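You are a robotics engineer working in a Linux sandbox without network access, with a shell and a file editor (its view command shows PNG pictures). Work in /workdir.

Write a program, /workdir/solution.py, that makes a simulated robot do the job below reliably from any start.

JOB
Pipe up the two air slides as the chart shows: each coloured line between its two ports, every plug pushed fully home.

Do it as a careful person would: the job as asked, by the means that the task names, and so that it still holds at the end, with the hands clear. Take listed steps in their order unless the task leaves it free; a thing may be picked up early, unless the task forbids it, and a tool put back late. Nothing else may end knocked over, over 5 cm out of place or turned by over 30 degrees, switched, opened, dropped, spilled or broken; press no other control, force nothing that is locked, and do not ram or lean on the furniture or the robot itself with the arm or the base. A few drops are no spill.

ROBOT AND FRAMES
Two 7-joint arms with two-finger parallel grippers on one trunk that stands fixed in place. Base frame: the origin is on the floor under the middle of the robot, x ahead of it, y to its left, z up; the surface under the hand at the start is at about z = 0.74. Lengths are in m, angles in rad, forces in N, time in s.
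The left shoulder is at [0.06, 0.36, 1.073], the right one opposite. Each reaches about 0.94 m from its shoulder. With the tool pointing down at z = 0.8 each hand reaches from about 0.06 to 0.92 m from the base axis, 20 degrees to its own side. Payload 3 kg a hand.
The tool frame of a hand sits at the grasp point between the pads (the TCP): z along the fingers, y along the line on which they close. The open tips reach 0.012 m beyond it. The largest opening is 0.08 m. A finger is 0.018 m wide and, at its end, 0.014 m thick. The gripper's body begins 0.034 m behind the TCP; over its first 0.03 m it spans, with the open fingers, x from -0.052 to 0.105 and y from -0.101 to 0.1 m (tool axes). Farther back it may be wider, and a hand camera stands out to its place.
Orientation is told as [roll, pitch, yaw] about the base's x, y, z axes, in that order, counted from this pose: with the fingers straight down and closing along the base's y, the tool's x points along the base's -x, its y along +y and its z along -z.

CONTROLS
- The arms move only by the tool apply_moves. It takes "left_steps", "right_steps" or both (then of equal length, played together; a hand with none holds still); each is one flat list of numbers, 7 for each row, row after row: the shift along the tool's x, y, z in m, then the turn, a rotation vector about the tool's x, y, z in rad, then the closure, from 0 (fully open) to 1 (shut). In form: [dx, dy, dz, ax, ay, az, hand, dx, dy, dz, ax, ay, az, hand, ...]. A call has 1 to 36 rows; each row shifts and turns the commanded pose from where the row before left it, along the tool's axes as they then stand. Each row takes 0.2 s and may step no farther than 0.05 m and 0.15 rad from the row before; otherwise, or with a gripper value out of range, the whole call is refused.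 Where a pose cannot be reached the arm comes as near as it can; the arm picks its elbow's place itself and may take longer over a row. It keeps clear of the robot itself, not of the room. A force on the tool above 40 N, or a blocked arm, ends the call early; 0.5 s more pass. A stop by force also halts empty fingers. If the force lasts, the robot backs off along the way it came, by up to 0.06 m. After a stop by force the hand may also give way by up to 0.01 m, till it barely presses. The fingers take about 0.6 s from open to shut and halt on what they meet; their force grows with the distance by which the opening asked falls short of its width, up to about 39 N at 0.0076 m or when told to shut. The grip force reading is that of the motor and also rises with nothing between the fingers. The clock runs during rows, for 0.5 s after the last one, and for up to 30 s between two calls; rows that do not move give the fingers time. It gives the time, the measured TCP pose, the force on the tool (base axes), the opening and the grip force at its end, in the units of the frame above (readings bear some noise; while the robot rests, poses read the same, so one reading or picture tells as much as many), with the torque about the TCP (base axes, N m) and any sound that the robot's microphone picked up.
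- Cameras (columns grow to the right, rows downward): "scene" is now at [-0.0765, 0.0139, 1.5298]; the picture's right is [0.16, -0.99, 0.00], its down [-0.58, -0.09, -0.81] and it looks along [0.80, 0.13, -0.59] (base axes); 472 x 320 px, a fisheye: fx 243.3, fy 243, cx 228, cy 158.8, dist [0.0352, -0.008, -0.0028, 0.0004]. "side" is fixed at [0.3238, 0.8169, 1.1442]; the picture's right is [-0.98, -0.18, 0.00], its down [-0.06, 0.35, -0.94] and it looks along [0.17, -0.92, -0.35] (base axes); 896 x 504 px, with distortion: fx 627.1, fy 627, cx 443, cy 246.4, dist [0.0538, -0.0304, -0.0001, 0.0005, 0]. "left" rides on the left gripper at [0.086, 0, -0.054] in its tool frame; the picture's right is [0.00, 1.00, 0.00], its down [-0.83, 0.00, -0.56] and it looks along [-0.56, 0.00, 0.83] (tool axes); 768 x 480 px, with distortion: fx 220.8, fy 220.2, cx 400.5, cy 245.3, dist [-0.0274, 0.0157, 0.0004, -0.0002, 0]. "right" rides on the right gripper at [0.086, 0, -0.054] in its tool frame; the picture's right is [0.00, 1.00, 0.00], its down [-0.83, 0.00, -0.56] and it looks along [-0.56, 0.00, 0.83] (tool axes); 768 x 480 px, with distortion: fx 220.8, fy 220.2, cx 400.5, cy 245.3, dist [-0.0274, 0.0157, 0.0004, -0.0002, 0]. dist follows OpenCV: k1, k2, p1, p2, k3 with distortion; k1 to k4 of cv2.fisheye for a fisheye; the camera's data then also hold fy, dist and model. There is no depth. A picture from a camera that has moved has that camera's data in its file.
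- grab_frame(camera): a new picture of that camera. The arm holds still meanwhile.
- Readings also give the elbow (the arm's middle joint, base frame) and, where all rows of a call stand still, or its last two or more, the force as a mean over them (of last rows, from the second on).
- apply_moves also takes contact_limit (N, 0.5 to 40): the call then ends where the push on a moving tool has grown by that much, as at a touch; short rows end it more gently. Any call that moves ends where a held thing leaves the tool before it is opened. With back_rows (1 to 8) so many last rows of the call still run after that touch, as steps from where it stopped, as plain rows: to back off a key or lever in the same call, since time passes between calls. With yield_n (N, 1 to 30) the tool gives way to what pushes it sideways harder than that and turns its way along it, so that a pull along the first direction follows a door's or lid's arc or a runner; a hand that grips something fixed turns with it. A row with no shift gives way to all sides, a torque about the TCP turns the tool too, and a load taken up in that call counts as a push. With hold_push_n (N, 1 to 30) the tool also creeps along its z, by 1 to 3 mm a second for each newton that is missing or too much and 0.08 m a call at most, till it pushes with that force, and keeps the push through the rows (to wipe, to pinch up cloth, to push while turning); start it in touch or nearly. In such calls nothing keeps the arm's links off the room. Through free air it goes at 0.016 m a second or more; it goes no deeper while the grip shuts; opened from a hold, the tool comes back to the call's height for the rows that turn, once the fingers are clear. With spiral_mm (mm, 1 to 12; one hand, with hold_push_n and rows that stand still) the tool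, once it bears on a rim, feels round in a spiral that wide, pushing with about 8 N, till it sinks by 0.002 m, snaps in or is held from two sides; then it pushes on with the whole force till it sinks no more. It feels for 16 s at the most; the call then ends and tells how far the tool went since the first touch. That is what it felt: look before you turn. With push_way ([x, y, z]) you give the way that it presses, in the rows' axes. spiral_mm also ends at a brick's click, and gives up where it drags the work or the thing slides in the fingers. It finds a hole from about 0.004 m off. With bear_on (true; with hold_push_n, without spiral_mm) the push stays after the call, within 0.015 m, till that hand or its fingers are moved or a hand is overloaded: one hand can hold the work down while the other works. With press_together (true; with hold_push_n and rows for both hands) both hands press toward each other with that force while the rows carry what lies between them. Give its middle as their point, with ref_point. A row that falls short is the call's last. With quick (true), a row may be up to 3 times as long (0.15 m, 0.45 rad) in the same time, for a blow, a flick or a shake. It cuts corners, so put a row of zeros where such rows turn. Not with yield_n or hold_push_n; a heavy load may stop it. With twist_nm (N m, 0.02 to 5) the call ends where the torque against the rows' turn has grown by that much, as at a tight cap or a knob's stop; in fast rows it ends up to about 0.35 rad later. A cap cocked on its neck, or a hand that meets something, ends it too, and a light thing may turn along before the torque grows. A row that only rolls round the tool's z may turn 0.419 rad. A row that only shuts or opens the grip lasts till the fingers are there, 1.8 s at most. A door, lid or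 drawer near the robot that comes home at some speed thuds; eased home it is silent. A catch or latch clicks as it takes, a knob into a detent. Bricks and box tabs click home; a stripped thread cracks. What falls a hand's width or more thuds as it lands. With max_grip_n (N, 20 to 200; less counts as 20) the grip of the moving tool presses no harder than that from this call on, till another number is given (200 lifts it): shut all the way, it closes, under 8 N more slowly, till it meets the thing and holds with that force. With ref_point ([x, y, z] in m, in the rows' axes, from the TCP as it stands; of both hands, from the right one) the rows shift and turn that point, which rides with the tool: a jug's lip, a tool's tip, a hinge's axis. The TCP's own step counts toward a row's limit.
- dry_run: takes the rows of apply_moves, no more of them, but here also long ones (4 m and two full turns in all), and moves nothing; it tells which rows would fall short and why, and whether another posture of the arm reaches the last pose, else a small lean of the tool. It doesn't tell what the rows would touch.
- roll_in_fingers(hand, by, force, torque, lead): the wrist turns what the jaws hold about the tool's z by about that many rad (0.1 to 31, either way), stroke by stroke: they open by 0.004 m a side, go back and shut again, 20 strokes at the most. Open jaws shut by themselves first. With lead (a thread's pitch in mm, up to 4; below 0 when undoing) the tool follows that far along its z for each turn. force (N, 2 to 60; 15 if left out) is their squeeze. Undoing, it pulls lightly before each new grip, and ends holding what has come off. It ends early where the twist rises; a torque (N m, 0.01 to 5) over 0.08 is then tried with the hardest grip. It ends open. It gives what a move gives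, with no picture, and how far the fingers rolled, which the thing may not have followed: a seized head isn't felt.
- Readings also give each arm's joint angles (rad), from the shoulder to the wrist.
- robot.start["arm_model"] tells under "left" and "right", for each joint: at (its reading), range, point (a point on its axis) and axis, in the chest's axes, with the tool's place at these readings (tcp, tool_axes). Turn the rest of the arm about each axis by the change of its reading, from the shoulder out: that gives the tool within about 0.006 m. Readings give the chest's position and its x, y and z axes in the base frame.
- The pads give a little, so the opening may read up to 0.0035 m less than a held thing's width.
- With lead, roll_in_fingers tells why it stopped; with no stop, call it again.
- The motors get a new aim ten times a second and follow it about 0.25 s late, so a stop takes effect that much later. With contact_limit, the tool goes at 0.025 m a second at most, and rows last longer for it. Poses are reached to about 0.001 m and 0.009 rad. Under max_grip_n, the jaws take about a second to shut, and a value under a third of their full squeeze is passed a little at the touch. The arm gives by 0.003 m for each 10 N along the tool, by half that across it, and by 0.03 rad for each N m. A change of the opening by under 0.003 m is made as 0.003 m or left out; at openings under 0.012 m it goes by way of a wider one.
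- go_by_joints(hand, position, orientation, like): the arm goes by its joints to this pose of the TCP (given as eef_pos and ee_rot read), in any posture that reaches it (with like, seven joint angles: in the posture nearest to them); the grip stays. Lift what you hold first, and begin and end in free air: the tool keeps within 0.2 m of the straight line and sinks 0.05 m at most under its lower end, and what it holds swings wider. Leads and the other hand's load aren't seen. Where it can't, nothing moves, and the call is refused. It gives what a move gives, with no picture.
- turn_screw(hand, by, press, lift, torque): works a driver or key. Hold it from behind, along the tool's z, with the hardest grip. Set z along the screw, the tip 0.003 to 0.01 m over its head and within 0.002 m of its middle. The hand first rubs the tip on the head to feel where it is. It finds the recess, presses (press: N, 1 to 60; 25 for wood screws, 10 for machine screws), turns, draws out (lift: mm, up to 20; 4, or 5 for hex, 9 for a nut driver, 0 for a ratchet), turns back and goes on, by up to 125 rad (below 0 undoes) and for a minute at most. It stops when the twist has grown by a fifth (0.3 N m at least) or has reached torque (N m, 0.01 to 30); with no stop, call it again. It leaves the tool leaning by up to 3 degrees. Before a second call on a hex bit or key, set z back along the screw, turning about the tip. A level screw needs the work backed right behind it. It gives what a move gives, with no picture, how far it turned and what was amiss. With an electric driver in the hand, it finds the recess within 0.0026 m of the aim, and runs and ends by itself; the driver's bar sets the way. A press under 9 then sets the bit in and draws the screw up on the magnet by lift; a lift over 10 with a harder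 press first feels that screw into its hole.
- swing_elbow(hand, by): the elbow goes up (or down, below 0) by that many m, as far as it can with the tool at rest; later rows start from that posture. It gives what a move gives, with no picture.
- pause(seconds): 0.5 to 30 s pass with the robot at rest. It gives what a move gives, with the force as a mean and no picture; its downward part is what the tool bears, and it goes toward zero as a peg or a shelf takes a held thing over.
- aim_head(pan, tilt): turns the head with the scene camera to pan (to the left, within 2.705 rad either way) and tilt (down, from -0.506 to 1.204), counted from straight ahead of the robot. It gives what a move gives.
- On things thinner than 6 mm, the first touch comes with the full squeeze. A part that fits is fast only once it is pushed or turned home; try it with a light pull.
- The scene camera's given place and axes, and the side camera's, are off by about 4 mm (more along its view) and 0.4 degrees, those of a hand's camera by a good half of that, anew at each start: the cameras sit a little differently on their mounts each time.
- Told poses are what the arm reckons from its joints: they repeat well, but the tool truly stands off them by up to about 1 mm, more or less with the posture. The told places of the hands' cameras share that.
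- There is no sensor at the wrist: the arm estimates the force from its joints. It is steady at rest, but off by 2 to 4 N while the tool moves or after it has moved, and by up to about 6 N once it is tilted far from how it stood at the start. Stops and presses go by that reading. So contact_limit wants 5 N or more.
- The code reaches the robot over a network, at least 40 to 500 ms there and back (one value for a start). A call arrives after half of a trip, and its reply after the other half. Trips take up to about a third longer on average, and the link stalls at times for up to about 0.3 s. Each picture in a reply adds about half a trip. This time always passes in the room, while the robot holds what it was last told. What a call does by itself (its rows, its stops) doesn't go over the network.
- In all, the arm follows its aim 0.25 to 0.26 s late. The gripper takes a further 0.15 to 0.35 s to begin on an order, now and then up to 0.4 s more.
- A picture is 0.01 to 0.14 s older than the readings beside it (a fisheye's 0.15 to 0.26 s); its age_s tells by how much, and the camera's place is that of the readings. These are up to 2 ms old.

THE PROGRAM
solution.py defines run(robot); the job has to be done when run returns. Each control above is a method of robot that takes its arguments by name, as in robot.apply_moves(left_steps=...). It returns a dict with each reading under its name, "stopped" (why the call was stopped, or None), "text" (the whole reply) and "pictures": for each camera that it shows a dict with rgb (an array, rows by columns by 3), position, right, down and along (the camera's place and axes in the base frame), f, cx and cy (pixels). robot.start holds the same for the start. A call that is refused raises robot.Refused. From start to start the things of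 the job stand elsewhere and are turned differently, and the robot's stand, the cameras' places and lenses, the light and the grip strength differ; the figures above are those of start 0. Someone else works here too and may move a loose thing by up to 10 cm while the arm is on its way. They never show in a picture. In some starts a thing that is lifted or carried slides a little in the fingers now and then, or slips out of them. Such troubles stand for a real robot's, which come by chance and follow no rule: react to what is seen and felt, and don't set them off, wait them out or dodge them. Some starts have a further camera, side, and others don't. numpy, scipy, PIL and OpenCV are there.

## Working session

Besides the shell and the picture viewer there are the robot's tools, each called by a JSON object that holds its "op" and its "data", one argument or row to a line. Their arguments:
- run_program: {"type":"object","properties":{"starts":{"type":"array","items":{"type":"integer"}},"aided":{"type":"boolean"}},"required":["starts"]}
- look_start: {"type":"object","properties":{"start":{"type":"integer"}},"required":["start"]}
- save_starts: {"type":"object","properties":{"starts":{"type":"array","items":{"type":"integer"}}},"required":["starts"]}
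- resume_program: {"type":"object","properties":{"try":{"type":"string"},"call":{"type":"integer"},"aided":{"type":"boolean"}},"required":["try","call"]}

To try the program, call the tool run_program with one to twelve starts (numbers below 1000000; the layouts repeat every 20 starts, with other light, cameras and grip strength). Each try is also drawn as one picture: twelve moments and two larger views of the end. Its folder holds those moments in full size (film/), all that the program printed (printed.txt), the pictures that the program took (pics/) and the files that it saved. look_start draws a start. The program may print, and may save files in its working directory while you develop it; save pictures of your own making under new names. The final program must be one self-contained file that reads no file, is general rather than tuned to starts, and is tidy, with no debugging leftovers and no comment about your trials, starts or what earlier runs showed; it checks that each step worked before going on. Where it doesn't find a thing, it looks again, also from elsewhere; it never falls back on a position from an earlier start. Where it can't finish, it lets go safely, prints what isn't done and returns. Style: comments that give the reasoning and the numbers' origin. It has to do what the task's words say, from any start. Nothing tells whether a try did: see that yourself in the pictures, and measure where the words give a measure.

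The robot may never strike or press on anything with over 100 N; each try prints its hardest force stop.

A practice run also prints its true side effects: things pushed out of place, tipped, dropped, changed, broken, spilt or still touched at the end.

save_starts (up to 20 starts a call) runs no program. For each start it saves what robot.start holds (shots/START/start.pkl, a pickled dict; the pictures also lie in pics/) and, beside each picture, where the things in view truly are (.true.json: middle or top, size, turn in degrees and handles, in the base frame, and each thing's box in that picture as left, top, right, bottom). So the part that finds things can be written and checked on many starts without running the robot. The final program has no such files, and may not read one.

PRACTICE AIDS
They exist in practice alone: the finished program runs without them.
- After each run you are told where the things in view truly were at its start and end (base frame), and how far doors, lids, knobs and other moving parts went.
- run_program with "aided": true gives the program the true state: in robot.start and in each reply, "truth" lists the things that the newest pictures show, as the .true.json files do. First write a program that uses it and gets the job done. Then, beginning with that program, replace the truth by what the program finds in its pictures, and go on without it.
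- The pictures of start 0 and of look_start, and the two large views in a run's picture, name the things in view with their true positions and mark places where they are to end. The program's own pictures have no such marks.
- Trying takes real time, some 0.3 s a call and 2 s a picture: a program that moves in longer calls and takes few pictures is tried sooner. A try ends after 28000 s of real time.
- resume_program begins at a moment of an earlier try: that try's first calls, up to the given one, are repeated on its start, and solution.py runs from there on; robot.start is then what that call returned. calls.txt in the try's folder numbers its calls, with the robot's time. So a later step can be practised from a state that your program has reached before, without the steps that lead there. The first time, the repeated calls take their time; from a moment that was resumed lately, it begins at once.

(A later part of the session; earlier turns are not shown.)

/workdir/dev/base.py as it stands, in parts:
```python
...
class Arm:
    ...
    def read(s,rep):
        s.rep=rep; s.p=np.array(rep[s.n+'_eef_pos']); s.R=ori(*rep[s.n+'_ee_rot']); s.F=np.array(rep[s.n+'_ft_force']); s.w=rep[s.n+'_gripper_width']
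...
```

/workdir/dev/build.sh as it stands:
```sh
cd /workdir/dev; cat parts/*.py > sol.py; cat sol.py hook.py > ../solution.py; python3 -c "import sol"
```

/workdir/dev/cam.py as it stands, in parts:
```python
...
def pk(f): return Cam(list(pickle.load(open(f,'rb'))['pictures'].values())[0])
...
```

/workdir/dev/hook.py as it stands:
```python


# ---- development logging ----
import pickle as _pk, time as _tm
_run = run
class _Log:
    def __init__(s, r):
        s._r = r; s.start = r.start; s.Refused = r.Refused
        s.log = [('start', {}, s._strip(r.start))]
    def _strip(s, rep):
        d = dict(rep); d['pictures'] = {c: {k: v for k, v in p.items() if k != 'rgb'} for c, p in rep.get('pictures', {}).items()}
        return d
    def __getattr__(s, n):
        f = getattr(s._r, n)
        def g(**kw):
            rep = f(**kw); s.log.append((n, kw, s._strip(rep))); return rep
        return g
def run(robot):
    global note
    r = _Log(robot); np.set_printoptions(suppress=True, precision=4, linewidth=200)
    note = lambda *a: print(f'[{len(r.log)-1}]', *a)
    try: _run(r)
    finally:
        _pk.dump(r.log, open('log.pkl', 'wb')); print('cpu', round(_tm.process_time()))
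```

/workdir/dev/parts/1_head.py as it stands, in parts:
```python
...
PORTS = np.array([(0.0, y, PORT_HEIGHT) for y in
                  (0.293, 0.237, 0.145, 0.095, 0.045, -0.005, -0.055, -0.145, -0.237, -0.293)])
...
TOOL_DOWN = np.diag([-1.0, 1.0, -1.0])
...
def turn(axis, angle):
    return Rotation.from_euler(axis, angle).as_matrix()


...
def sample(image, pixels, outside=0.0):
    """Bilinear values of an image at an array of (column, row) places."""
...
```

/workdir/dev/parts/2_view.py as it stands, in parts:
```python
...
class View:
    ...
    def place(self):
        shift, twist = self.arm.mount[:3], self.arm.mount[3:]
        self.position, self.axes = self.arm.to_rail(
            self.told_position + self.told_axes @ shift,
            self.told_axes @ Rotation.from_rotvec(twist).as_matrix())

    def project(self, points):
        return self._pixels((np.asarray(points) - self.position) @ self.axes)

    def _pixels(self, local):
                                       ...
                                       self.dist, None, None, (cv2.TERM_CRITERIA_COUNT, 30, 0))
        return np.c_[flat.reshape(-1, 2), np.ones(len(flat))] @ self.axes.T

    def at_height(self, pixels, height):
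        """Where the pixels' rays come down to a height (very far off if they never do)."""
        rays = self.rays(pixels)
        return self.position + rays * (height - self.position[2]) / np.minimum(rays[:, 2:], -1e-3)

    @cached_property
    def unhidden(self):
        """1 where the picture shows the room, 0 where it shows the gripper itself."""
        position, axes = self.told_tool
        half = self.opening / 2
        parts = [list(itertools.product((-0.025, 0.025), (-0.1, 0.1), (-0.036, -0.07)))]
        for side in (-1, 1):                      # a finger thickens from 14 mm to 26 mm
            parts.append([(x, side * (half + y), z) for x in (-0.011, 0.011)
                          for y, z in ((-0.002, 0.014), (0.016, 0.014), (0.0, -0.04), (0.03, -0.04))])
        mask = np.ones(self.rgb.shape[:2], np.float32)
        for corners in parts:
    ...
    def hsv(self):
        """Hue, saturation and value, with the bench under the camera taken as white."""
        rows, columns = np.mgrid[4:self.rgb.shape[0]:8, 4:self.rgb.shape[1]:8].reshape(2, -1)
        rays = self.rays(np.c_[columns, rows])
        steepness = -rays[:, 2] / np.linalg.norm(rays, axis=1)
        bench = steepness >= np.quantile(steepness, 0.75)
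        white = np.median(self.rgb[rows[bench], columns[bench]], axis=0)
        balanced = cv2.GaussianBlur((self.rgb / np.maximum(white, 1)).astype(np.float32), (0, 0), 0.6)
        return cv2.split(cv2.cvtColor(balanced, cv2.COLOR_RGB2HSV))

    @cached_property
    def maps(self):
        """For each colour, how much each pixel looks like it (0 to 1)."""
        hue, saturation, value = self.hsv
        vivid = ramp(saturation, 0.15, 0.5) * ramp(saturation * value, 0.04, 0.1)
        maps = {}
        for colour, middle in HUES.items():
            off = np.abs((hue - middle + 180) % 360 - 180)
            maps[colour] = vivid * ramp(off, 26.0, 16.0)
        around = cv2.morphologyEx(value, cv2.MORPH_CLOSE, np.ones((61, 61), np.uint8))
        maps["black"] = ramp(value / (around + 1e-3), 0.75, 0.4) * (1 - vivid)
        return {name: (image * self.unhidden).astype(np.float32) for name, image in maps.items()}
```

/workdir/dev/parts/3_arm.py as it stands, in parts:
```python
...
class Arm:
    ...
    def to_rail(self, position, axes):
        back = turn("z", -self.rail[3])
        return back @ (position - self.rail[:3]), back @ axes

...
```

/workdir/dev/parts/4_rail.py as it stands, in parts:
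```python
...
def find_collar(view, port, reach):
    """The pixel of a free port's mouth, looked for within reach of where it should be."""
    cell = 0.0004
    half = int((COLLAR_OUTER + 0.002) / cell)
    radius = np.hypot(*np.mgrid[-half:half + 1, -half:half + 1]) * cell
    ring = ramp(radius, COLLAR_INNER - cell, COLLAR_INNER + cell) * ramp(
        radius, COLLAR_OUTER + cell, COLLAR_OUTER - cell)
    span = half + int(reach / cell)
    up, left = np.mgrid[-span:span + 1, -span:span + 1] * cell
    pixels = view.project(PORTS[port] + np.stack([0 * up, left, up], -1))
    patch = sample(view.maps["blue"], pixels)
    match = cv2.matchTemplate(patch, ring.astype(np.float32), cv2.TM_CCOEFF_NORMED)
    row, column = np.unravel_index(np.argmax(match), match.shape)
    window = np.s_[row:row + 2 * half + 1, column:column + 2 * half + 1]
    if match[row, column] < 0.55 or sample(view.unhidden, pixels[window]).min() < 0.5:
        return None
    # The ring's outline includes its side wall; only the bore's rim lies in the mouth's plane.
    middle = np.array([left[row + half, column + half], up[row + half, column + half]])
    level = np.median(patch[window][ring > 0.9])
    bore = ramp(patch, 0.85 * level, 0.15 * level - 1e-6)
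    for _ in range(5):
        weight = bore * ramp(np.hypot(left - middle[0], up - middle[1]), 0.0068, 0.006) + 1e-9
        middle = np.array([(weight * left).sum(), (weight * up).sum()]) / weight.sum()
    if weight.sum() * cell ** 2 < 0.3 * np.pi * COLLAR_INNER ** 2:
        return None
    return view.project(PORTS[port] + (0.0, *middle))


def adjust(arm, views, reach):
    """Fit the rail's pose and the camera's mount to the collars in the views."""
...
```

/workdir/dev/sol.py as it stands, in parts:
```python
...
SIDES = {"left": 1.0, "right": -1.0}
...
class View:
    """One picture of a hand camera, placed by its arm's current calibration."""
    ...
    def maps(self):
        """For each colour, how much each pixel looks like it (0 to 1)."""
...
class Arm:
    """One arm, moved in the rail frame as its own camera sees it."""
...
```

```bash
cd /workdir/dev; cat > off.py <<'EOF'
"""offline loader: rebuild Views from a run's log.pkl + pics"""
import sol, pickle, glob, json, cv2, numpy as np
from sol import *
np.set_printoptions(suppress=True,precision=4,linewidth=200)
def save(f,im): cv2.imwrite(f,np.ascontiguousarray(im[...,::-1]) if im.ndim==3 else im)
def zoom(im,f): return cv2.resize(im,None,fx=f,fy=f,interpolation=cv2.INTER_CUBIC)
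class Fake:
    def __init__(s,start): s.start=start
def load(run):
    d=glob.glob(f'/workdir/runs/{run}')[0]; log=pickle.load(open(d+'/log.pkl','rb'))
    files=sorted([f for f in glob.glob(d+'/pics/*.png') if not f.split('/')[-1].startswith('000_')],key=lambda f:int(f.split('/')[-1].split('_')[0]))
    arms={n:Arm(Fake(log[0][2]),n) for n in SIDES}; views=[]; last=log[0][2]; k=0
    for i,(n,kw,rep) in enumerate(log):
        if 'left_eef_pos' in rep: last=rep
        if n=='grab_frame':
            c=kw['camera']; f=files[k]; k+=1
            if c not in arms: continue
            p=dict(rep['pictures'][c]); p['rgb']=cv2.imread(f)[...,::-1].copy(); arms[c].reply=last
            v=View(arms[c],p); v.call=i; v.truth=rep.get('truth'); v.file=f; views.append(v)
    return arms,views,log
def truth(layout):
    T={}
    for c in ['scene','left','right','side']:
        for t in json.load(open(f'/workdir/shots/{layout%20}/pics/000_{c}.true.json'))['things']: T[(t['name'],tuple(t['centre']))]=t
    return list(T.values())
EOF
python3 -c "
from off import *
arms,V,log=load('006_start14')
print([(v.call,v.arm.name) for v in V])
g=lambda m: np.repeat((m*255).astype(np.uint8)[...,None],3,2)
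ims=[V[13].rgb,V[17].rgb,V[11].rgb,g(V[17].maps['blue']*.8+.2*V[17].unhidden)]
ims=[i[::-1,::-1] for i in ims]
save('a.png',np.vstack([np.hstack(ims[:2]),np.hstack(ims[2:])]))
"
```

```text
[(2, 'left'), (4, 'right'), (7, 'left'), (9, 'left'), (11, 'left'), (13, 'left'), (15, 'left'), (17, 'left'), (19, 'left'), (21, 'left'), (23, 'left'), (29, 'left'), (32, 'right'), (34, 'right'), (36, 'right'), (38, 'right'), (40, 'right'), (42, 'right'), (44, 'right'), (46, 'right'), (48, 'right'), (54, 'right')]
```

View /workdir/dev/a.png

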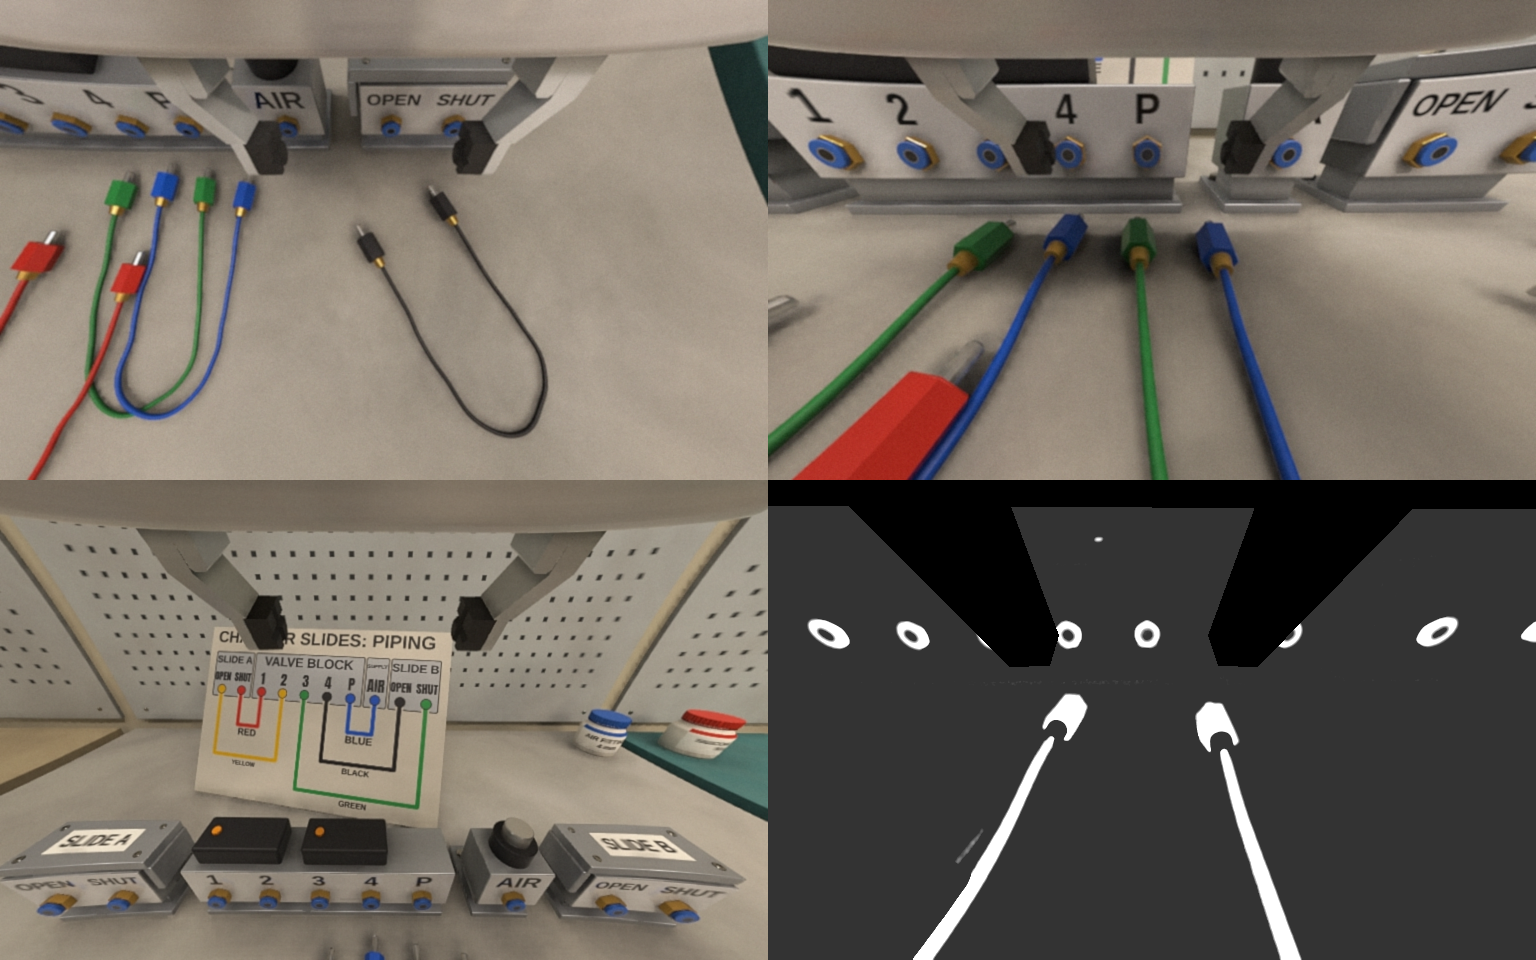

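```bash
cd /workdir/dev; python3 - <<'EOF'
import re
s=open('parts/2_view.py').read()
s=s.replace('''    @cached_property
    def hsv(self):
        """Hue, saturation and value, with the bench under the camera taken as white."""''','''    @cached_property
    def balanced(self):
        """The picture with the bench under the camera taken as white."""''')
s=s.replace('''        balanced = cv2.GaussianBlur((self.rgb / np.maximum(white, 1)).astype(np.float32), (0, 0), 0.6)
        return cv2.split(cv2.cvtColor(balanced, cv2.COLOR_RGB2HSV))
''','''        return cv2.GaussianBlur((self.rgb / np.maximum(white, 1)).astype(np.float32), (0, 0), 0.6)
''')
s=s.replace("hue, saturation, value = self.hsv","hue, saturation, value = cv2.split(cv2.cvtColor(self.balanced, cv2.COLOR_RGB2HSV))")
open('parts/2_view.py','w').write(s)
s=open('parts/4_rail.py').read()
s=s.replace('''patch = sample(view.maps["blue"], pixels)''','''patch = sample(np.maximum(view.balanced[..., 2] - view.balanced[..., 0], 0), pixels)''')
open('parts/4_rail.py','w').write(s)
EOF
sh build.sh; cat > t6.py <<'EOF'
from off import *
crops=[]
for st,o in [(3,(0.62,0.0605)),(7,(.569,.11)),(14,(.6215,.012)),(17,(.622,.063))]:
    arms,V,log=load(f'006_start{st}')
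    for n,vs in [('left',V[2:11]),('right',V[12:21])]:
        a=arms[n]; a.rail=np.r_[o,.74,0]
        for v in vs: v.place()
        adjust(a,vs[4:],0.015); k=adjust(a,vs,0.006); print(st,n,k,a.rail,a.mount)
        out=[]
        for v in vs:
            e=[]
            for p in range(10):
                if abs(PORTS[p,1]-v.position[1])<1.3*abs(v.position[0]):
                    px=find_collar(v,p,0.005)
                    if px is not None: e.append(px-v.project(PORTS[p]))
            if e: out.append(f'{len(e)}:{np.mean(e,0).round(1)}~{np.std(e,0).max():.1f}')
        print('    ',*out)
        out=[]
        for v in vs[:4]:
            val=v.balanced.max(2); m=(val<0.45).astype(np.uint8); m=cv2.morphologyEx(m,cv2.MORPH_OPEN,np.ones((5,5)))
            _,lab,stt,cen=cv2.connectedComponentsWithStats(m)
            for s_ in (-1,1):
                P=v.told_tool[0]+v.told_tool[1]@[0,s_*0.044,0.002]; u=v._pixels((P-v.told_position)@v.told_axes); l=lab[int(u[1]),int(u[0])]
                Pr,_=a.to_rail(P,np.eye(3))
                out.append(f'{(cen[l]-v.project(Pr)).round(1)}{stt[l,4]}')
        print('    ',*out[:6])
        if n=='left': crops.append(zoom((255*np.clip(vs[0].balanced,0,1)**0.6).astype(np.uint8)[::-1,::-1][115:190,235:310],5))
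save('a.png',np.hstack(crops))
EOF
python3 t6.py
```

```text
3 left 22 [0.621  0.0614 0.7414 0.0034] [-0.002   0.0008  0.0031 -0.0016  0.0013 -0.0051]
     1:[ 0.9 -0.5]~0.0 1:[-0.1  0.8]~0.0 2:[-0.4  0.3]~0.1 2:[-0.2 -0.3]~0.1 3:[-0.5 -0.3]~0.2 2:[ 0.2 -0.1]~0.2 4:[0.1 0.1]~0.3 4:[0.6 0. ]~0.4 3:[-0.8  0.1]~0.2
     [ 2.5 -1.7]1873 [ 4.9 -1.8]1947 [0.7 0.9]1884 [4.9 0.4]1952 [0.3 0.2]1877 [-8.1  9.3]3130
3 right 18 [ 0.6206  0.0612  0.7431 -0.0017] [ 0.0028  0.0022  0.0007  0.0021 -0.0015  0.0021]
     1:[ 1.1 -0. ]~0.0 1:[ 1.2 -0.5]~0.0 1:[1.  0.1]~0.0 2:[ 0.6 -0.1]~0.1 4:[-0.1  0.1]~0.2 3:[2.  0.1]~1.6 3:[-0.6  0.1]~0.2 3:[-0.7 -0.5]~0.1 2:[-0.8  0.6]~0.3
     [2.  3.1]1826 [8.9 3.1]1835 [0.9 2.4]1835 [8.6 2.5]1813 [13.6 13.4]3157 [8.7 3.9]1804
7 left 24 [ 0.571   0.1117  0.7389 -0.0004] [ 0.002  -0.0009  0.0041 -0.0053  0.0006 -0.004 ]
     1:[ 0.6 -0. ]~0.0 1:[ 0.7 -0.1]~0.0 2:[0.5 0. ]~0.0 2:[0.4 0.2]~0.0 3:[ 0.1 -0. ]~0.1 4:[0.3 0.3]~0.3 4:[-0.5  0.1]~0.3 4:[-0.4 -0.3]~0.2 3:[ 0.1 -0.2]~0.2
     [ 5.4 -3.1]1876 [ 6.  -2.8]1872 [ 3.3 -1.3]1870 [ 4.5 -1.9]1881 [ 4.5 -1.9]1874 [ 5.6 -1.5]1962
7 right 20 [0.5703 0.1113 0.7413 0.0005] [ 0.0008 -0.0017 -0.0006 -0.0026 -0.0008 -0.0008]
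     1:[0.4 0. ]~0.0 1:[0.1 0. ]~0.0 1:[0.  0.2]~0.0 2:[ 0.1 -0.1]~0.0 4:[-0.1 -0.1]~0.2 3:[-0.3  0.2]~0.2 3:[ 0. -0.]~0.3 3:[ 0.3 -0.1]~0.2 2:[-0.2 -0. ]~0.2
     [-0.9  2.3]1665 [5.6 2.8]1717 [-0.7  0.6]1733 [6.  0.7]1661 [0.9 4.3]1924 [5.1 1.9]1687
14 left 23 [0.6209 0.0092 0.7418 0.0006] [ 0.0016  0.0008 -0.0018  0.0011 -0.0033 -0.005 ]
     1:[0.2 0.2]~0.0 1:[-0.2  0.5]~0.0 2:[-0.8  0.2]~0.1 2:[-0.3 -0.1]~0.1 3:[ 0.1 -0. ]~0.1 3:[-0.1 -0.1]~0.2 3:[0.5 0.2]~0.1 4:[ 0.2 -0.1]~0.2 3:[-0.2  0. ]~0.2
     [-3.5  3.8]1717 [0.1 2.9]1656 [-4.1  3.8]1726 [0.6 3.3]1672 [-6.   3.7]1732 [-13.   12.3]2687
14 right 18 [ 0.6208  0.0095  0.7414 -0.0003] [ 0.002   0.0009 -0.0004 -0.0038 -0.0006  0.0019]
     1:[-0.6 -0.2]~0.0 1:[-0.2 -0.1]~0.0 2:[0.1 0.3]~0.4 3:[-0.4 -0.1]~0.1 4:[ 0.1 -0.1]~0.1 2:[-0.4 -0.1]~0.1 3:[0.2 0. ]~0.2 1:[0.9 0.4]~0.0 1:[0.8 0. ]~0.0
     [-4.1  0.9]1676 [1.4 0.9]1657 [-1.9  2.4]1686 [2.9 2.1]1655 [ 7.7 13.9]2733 [4.1 3.6]1612
17 left 22 [ 0.6202  0.0595  0.7396 -0.0001] [-0.0021  0.0005 -0.0035  0.0026  0.0031  0.0004]
     1:[ 0.3 -0.3]~0.0 1:[0.7 0.3]~0.0 2:[0.1 0.2]~0.1 2:[ 0.4 -0.2]~0.1 3:[-0.  -0.1]~0.1 3:[-0.2  0.1]~0.0 3:[0.2 0.1]~0.2 4:[-0.3 -0.2]~0.1 3:[-0.2  0.2]~0.2
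     [-0.4 -0.1]1628 [ 2.5 -0.7]1627 [-1.7  1.3]1600 [1.7 0.9]1637 [-1.9  0.5]1601 [-14.   12.9]3214
17 right 21 [0.6207 0.0603 0.7419 0.0012] [ 0.0012  0.0006  0.0013 -0.0042  0.0026 -0.0018]
     1:[-0.5  0.3]~0.0 1:[-0.4 -0.2]~0.0 2:[-0.3  0.1]~0.2 2:[ 0.4 -0.2]~0.2 4:[-0.1  0. ]~0.2 3:[-0.5  0.3]~0.3 3:[ 0.7 -0.2]~0.2 3:[ 0.2 -0.1]~0.1 2:[-0.2 -0.1]~0.1
     [-4.1  2.4]1780 [2.3 3. ]1813 [-2.9  1. ]1806 [2.5 1.8]1761 [ 8.2 11.8]3138 [3.5 2.2]1744
```

View /workdir/dev/a.png

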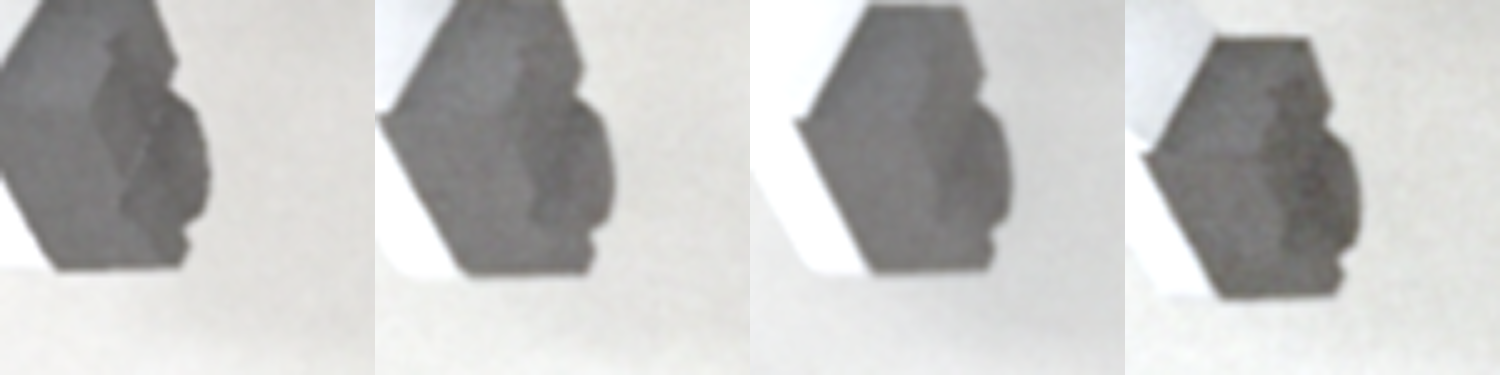

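```bash
cd /workdir/dev; cat > t7.py <<'EOF'
from off import *
M=[]
for s in range(20):
    d=pickle.load(open(f'../shots/{s}/start.pkl','rb'))
    for n in SIDES:
        a=Arm(Fake(d),n); v=View(a,d['pictures'][n]); p,R=v.told_tool
        M.append(np.r_[(v.told_position-p)@R,Rotation.from_matrix(R.T@v.told_axes).as_rotvec()])
M=np.array(M); np.set_printoptions(precision=5); print(M.mean(0),M.std(0)); Rm=Rotation.from_rotvec(M.mean(0)[3:]).as_matrix(); print(Rm); pm=M.mean(0)[:3]
for st,o in [(3,(0.62,0.0605)),(7,(.569,.11)),(14,(.6215,.012)),(17,(.622,.063))]:
    arms,V,log=load(f'006_start{st}')
    print('settle',[ (np.linalg.norm((v.told_position-v.told_tool[0])@v.told_tool[1]-pm)*1000).round(1).item() for v in V])
    for n,vs in [('left',V[2:11]),('right',V[12:21])]:
        a=arms[n]; a.rail=np.r_[o,.74,0]
        for v in vs: v.place()
        adjust(a,vs[4:],0.015); k=adjust(a,vs,0.006); 
        out=[]
        for v in vs[:2]:
            val=v.balanced.max(2); m=(val<0.5).astype(np.uint8); m=cv2.morphologyEx(m,cv2.MORPH_OPEN,np.ones((5,5)))
            _,lab,stt,cen=cv2.connectedComponentsWithStats(m)
            R=v.told_axes@Rm.T; p=v.told_position-R@pm; p,R=a.to_rail(p,R)
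            for s_ in (-1,1):
                P=p+R@[0,s_*0.043,0.002]; u=v.project(P); l=lab[int(u[1]),int(u[0])]
                out.append(f'{(cen[l]-u).round(1)}{stt[l,4]}')
        print(st,n,a.rail,*out)
EOF
python3 t7.py
```

```text
[ 0.08571  0.00008 -0.05494 -0.46786 -0.46811  1.51985] [0.00063 0.00049 0.00062 0.00099 0.00097 0.00114]
[[-0.00022 -0.82677 -0.56255]
 [ 1.      -0.00013 -0.0002 ]
 [ 0.00009 -0.56255  0.82677]]
settle [1.6, 0.8, 1.7, 1.0, 1.1, 1.1, 1.1, 0.8, 1.2, 1.3, 1.6, 1.3, 0.8, 1.0, 1.0, 1.3, 1.2, 1.5, 1.3, 1.0, 2.1, 0.6]
3 left [0.62096 0.06143 0.74141 0.00345] [-3.  3.]1926 [6.5 2.3]1972 [-3.   2.8]1920 [6.4 2.3]1973
3 right [ 0.62058  0.06117  0.74309 -0.00169] [-1.4  4.4]1845 [9.7 4.3]1870 [-1.3  4.4]1878 [9.6 4.2]1847
settle [1.5, 0.6, 1.3, 1.1, 0.9, 0.8, 1.1, 1.1, 1.5, 1.2, 0.8, 1.3, 0.8, 1.0, 0.6, 0.6, 1.4, 0.5, 1.1, 1.1, 1.2, 0.4]
7 left [ 0.571    0.1117   0.73885 -0.00038] [ 0.2 -2.6]1933 [ 8.2 -2.7]1897 [ 0.2 -2.6]1921 [ 7.9 -2.7]1904
7 right [0.57032 0.11131 0.74132 0.00053] [-3.1  1. ]1705 [6.5 1.1]1777 [-2.7  0.9]1790 [6.6 1. ]1705
settle [1.1, 1.6, 1.7, 1.1, 2.1, 1.6, 1.2, 1.4, 1.1, 1.8, 1.4, 1.7, 1.5, 0.9, 1.5, 1.1, 1.3, 1.3, 1.3, 1.5, 1.4, 1.5]
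14 left [0.62088 0.00925 0.74182 0.00057] [-4.1  4.8]1770 [5.7 4. ]1679 [-4.1  4.3]1767 [5.3 4. ]1716
14 right [ 0.62083  0.00952  0.7414  -0.00034] [-3.4  0.4]1721 [4.6 1.3]1738 [-3.   0.3]1728 [4.8 0.3]1715
settle [1.4, 0.9, 0.9, 0.9, 1.1, 1.0, 1.2, 1.2, 1.5, 1.2, 1.3, 1.3, 0.8, 0.4, 0.8, 0.4, 0.5, 1.4, 1.0, 0.6, 1.2, 0.1]
17 left [ 0.62025  0.05946  0.73965 -0.00014] [4.7 1.6]2066 [ 5.7 -0.3]1664 [-3.1 -0.3]1641 [ 5.4 -0.2]1688
17 right [0.62069 0.06027 0.74189 0.0012 ] [-5.   1.1]1827 [4.5 1.6]1861 [-4.8  0.9]1852 [4.7 1.1]1797
```

```bash
cd /workdir/dev; cat > t8.py <<'EOF'
from off import *
np.set_printoptions(precision=1)
Rm=Rotation.from_rotvec([-0.468,-0.468,1.51985]).as_matrix(); pm=np.array([.0857,0,-.055])
for st in [3,14]:
    arms,V,log=load(f'006_start{st}')
    for v in V[2:12]:
        p,R=v.told_tool
        print(st,v.arm.name,(p*100).round(),(v.told_position-p-R@pm)*1000,Rotation.from_matrix(v.told_axes@Rm.T@R.T).as_rotvec()*1000)
import cam
d='../runs/005_start0/'
for t,p,r in [('pre0',[0.5417,0.1354,0.7558],[0.005,-0.419,0.08]),('grip0',[0.5416,0.1357,0.756],[0.005,-0.419,0.08]),('front0',[0.5869,0.1961,0.7941],[0.002,-0.421,0.0]),('in0',[0.6054,0.1968,0.7942],[0.007,-0.415,-0.002]),('front1',[0.5883,0.1038,0.7941],[-0.002,-0.426,0.005]),('in1',[0.6057,0.1045,0.7943],[0.005,-0.419,0.002])]:
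    c=cam.pk(d+t+'.pkl'); R=turn('xyz',r)@TOOL_DOWN
    print(t,(c.p-p-R@pm)*1000,Rotation.from_matrix(c.R@Rm.T@R.T).as_rotvec()*1000)
EOF
python3 t8.py
```

```text
3 left [55. 38. 88.] [-1.   0.7 -1.3] [ 2.8  2.1 -1.8]
3 left [55. 28. 87.] [-0.7  0.6 -0.4] [-0.6 -0.  -0.9]
3 left [55. 18. 87.] [-0.8  0.3 -0.8] [-0.3 -0.1 -1.5]
3 left [55.  8. 87.] [-1.   0.4 -0.4] [-1.   0.1 -1.3]
3 left [51. 11. 83.] [-1.   0.2 -0.6] [-0.1  1.1 -3.5]
3 left [57. 12. 80.] [-0.6  0.4 -0.5] [0.9 0.3 1.3]
3 left [58. 22. 80.] [-1.   0.5 -0.6] [1.5 0.6 1.3]
3 left [57. 33. 80.] [-0.5  0.9 -1. ] [1.9 0.3 2.3]
3 left [51. 30. 83.] [-1.5  0.1 -0.6] [ 1.  -1.6 -2.1]
3 left [ 62.   6. 104.] [-0.8  1.  -0.6] [ 1.   0.6 -0.8]
14 left [55. 33. 88.] [-0.2 -1.2 -1. ] [ 1.1 -1.6  1.6]
14 left [55. 23. 87.] [-0.4 -0.9 -0.4] [-1.  -1.2  0.3]
14 left [55. 13. 88.] [-0.1 -2.  -0.5] [-1.3  0.6  2.2]
14 left [55.  3. 87.] [-0.4 -1.2 -0.8] [-0.7 -1.2  1.3]
14 left [51.  6. 83.] [-0.3 -1.  -0.5] [-0.1  0.4 -0.9]
14 left [58.  7. 80.] [-0.  -1.2 -0.6] [0.  0.  2.5]
14 left [58. 17. 80.] [ 0.3 -0.8 -0.7] [ 1.9 -0.7  2.1]
14 left [58. 27. 80.] [-0.6 -1.2 -1.1] [0.6 1.7 1.8]
14 left [51. 25. 83.] [ 0.1 -1.1 -0.8] [0.2 0.7 2.6]
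14 left [ 62.   1. 104.] [ 0.3 -1.4 -1. ] [-1.5 -1.7 -0.2]
pre0 [ 0.  -0.4 -0.6] [-1.1  0.6 -0.2]
grip0 [ 0.  -0.7 -0.7] [-0.9  0.4 -0.2]
front0 [-0.1 -0.3 -0.8] [-1.1  0.3  0.1]
in0 [-0.3 -0.7 -0.7] [-1.6 -0.8  0.1]
front1 [-0.4 -0.8 -0.5] [-0.4  1.6  0.4]
in1 [-0.1 -0.6 -0.7] [-2.1  0.3 -0.5]
```

```bash
cd /workdir/dev; cat > t9.py <<'EOF'
from off import *
Rm=Rotation.from_rotvec([-0.468,-0.468,1.51985]).as_matrix(); pm=np.array([.0858,0,-.0542])
def pad(val,u):
    c,r=np.round(u).astype(int); w=val[r-45:r+45,c-40:c+40]
    lo=np.median(w[38:52,34:46]); hi=np.quantile(w,0.65)
    m=cv2.morphologyEx((w<lo+0.35*(hi-lo)).astype(np.uint8),cv2.MORPH_OPEN,cv2.getStructuringElement(cv2.MORPH_ELLIPSE,(11,11)))
    _,lab,st,cen=cv2.connectedComponentsWithStats(m); l=lab[45,40]
    return cen[l]+(c-40,r-45),st[l]
out=[]
for s in range(20):
    d=pickle.load(open(f'../shots/{s}/start.pkl','rb'))
    for n in SIDES:
        a=Arm(Fake(d),n); v=View(a,d['pictures'][n]); o=[]
        for s_ in (-1,1):
            u=v._pixels((np.array([0,s_*0.045,0.001])-pm)@Rm); c,st=pad(v.balanced.max(2),u); o+=[*(c-u),st[2],st[3]]
        out.append(o)
out=np.array(out); ok=(out[:,[2,6]].max(1)<52)&(out[:,[3,7]].max(1)<60); print(ok.sum(),out[ok].mean(0),out[ok].std(0))
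for st,o in [(3,(0.62,0.0605)),(7,(.569,.11)),(14,(.6215,.012)),(17,(.622,.063))]:
    arms,V,log=load(f'006_start{st}')
    for n,vs in [('left',V[2:11]),('right',V[12:21])]:
        a=arms[n]; a.rail=np.r_[o,.74,0]
        for v in vs: v.place()
        adjust(a,vs[4:],0.015); k=adjust(a,vs,0.006); 
        val=np.sort([v.balanced.max(2) for v in vs[:4]],0)[-2]; v=vs[0]; out=[]
        R=v.told_axes@Rm.T; p=v.told_position-R@pm; p,R=a.to_rail(p,R)
        for s_ in (-1,1):
            u=v.project(p+R@[0,s_*0.045,0.001]); c,s=pad(val,u); out+=[(c-u).round(1),s[2:]]
        print(st,n,a.rail,*out)
EOF
python3 t9.py
```

```text
33 [ 0.8664 -4.9835 43.6364 54.9091 -0.8134 -5.4001 43.4848 54.4545] [4.806  3.5312 2.359  1.9441 3.5538 3.6894 1.9559 1.7938]
3 left [0.621  0.0614 0.7414 0.0034] [ 3.1 -1.1] [  45   57 1919] [-0.1 -1.5] [  47   56 1949]
3 right [ 0.6206  0.0612  0.7431 -0.0017] [4.9 0.7] [  45   56 1872] [3.5 0.2] [  44   55 1810]
7 left [ 0.571   0.1117  0.7389 -0.0004] [ 6.5 -6.6] [  46   56 1935] [ 1.5 -6.6] [  45   56 1878]
7 right [0.5703 0.1113 0.7413 0.0005] [ 2.9 -2.5] [  42   54 1725] [ 0.4 -3.2] [  43   54 1726]
14 left [0.6209 0.0092 0.7418 0.0006] [1.7 0.8] [  43   54 1748] [-0.6  0.4] [  42   54 1690]
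14 right [ 0.6208  0.0095  0.7414 -0.0003] [ 2.8 -3.4] [  43   53 1710] [-1.4 -3.4] [  41   54 1660]
17 left [ 0.6202  0.0595  0.7396 -0.0001] [ 2.5 -3.8] [  40   54 1620] [-0.4 -3.7] [  42   53 1648]
17 right [0.6207 0.0603 0.7419 0.0012] [ 1.1 -2.7] [  44   55 1820] [-1.6 -2.8] [  43   55 1774]
```

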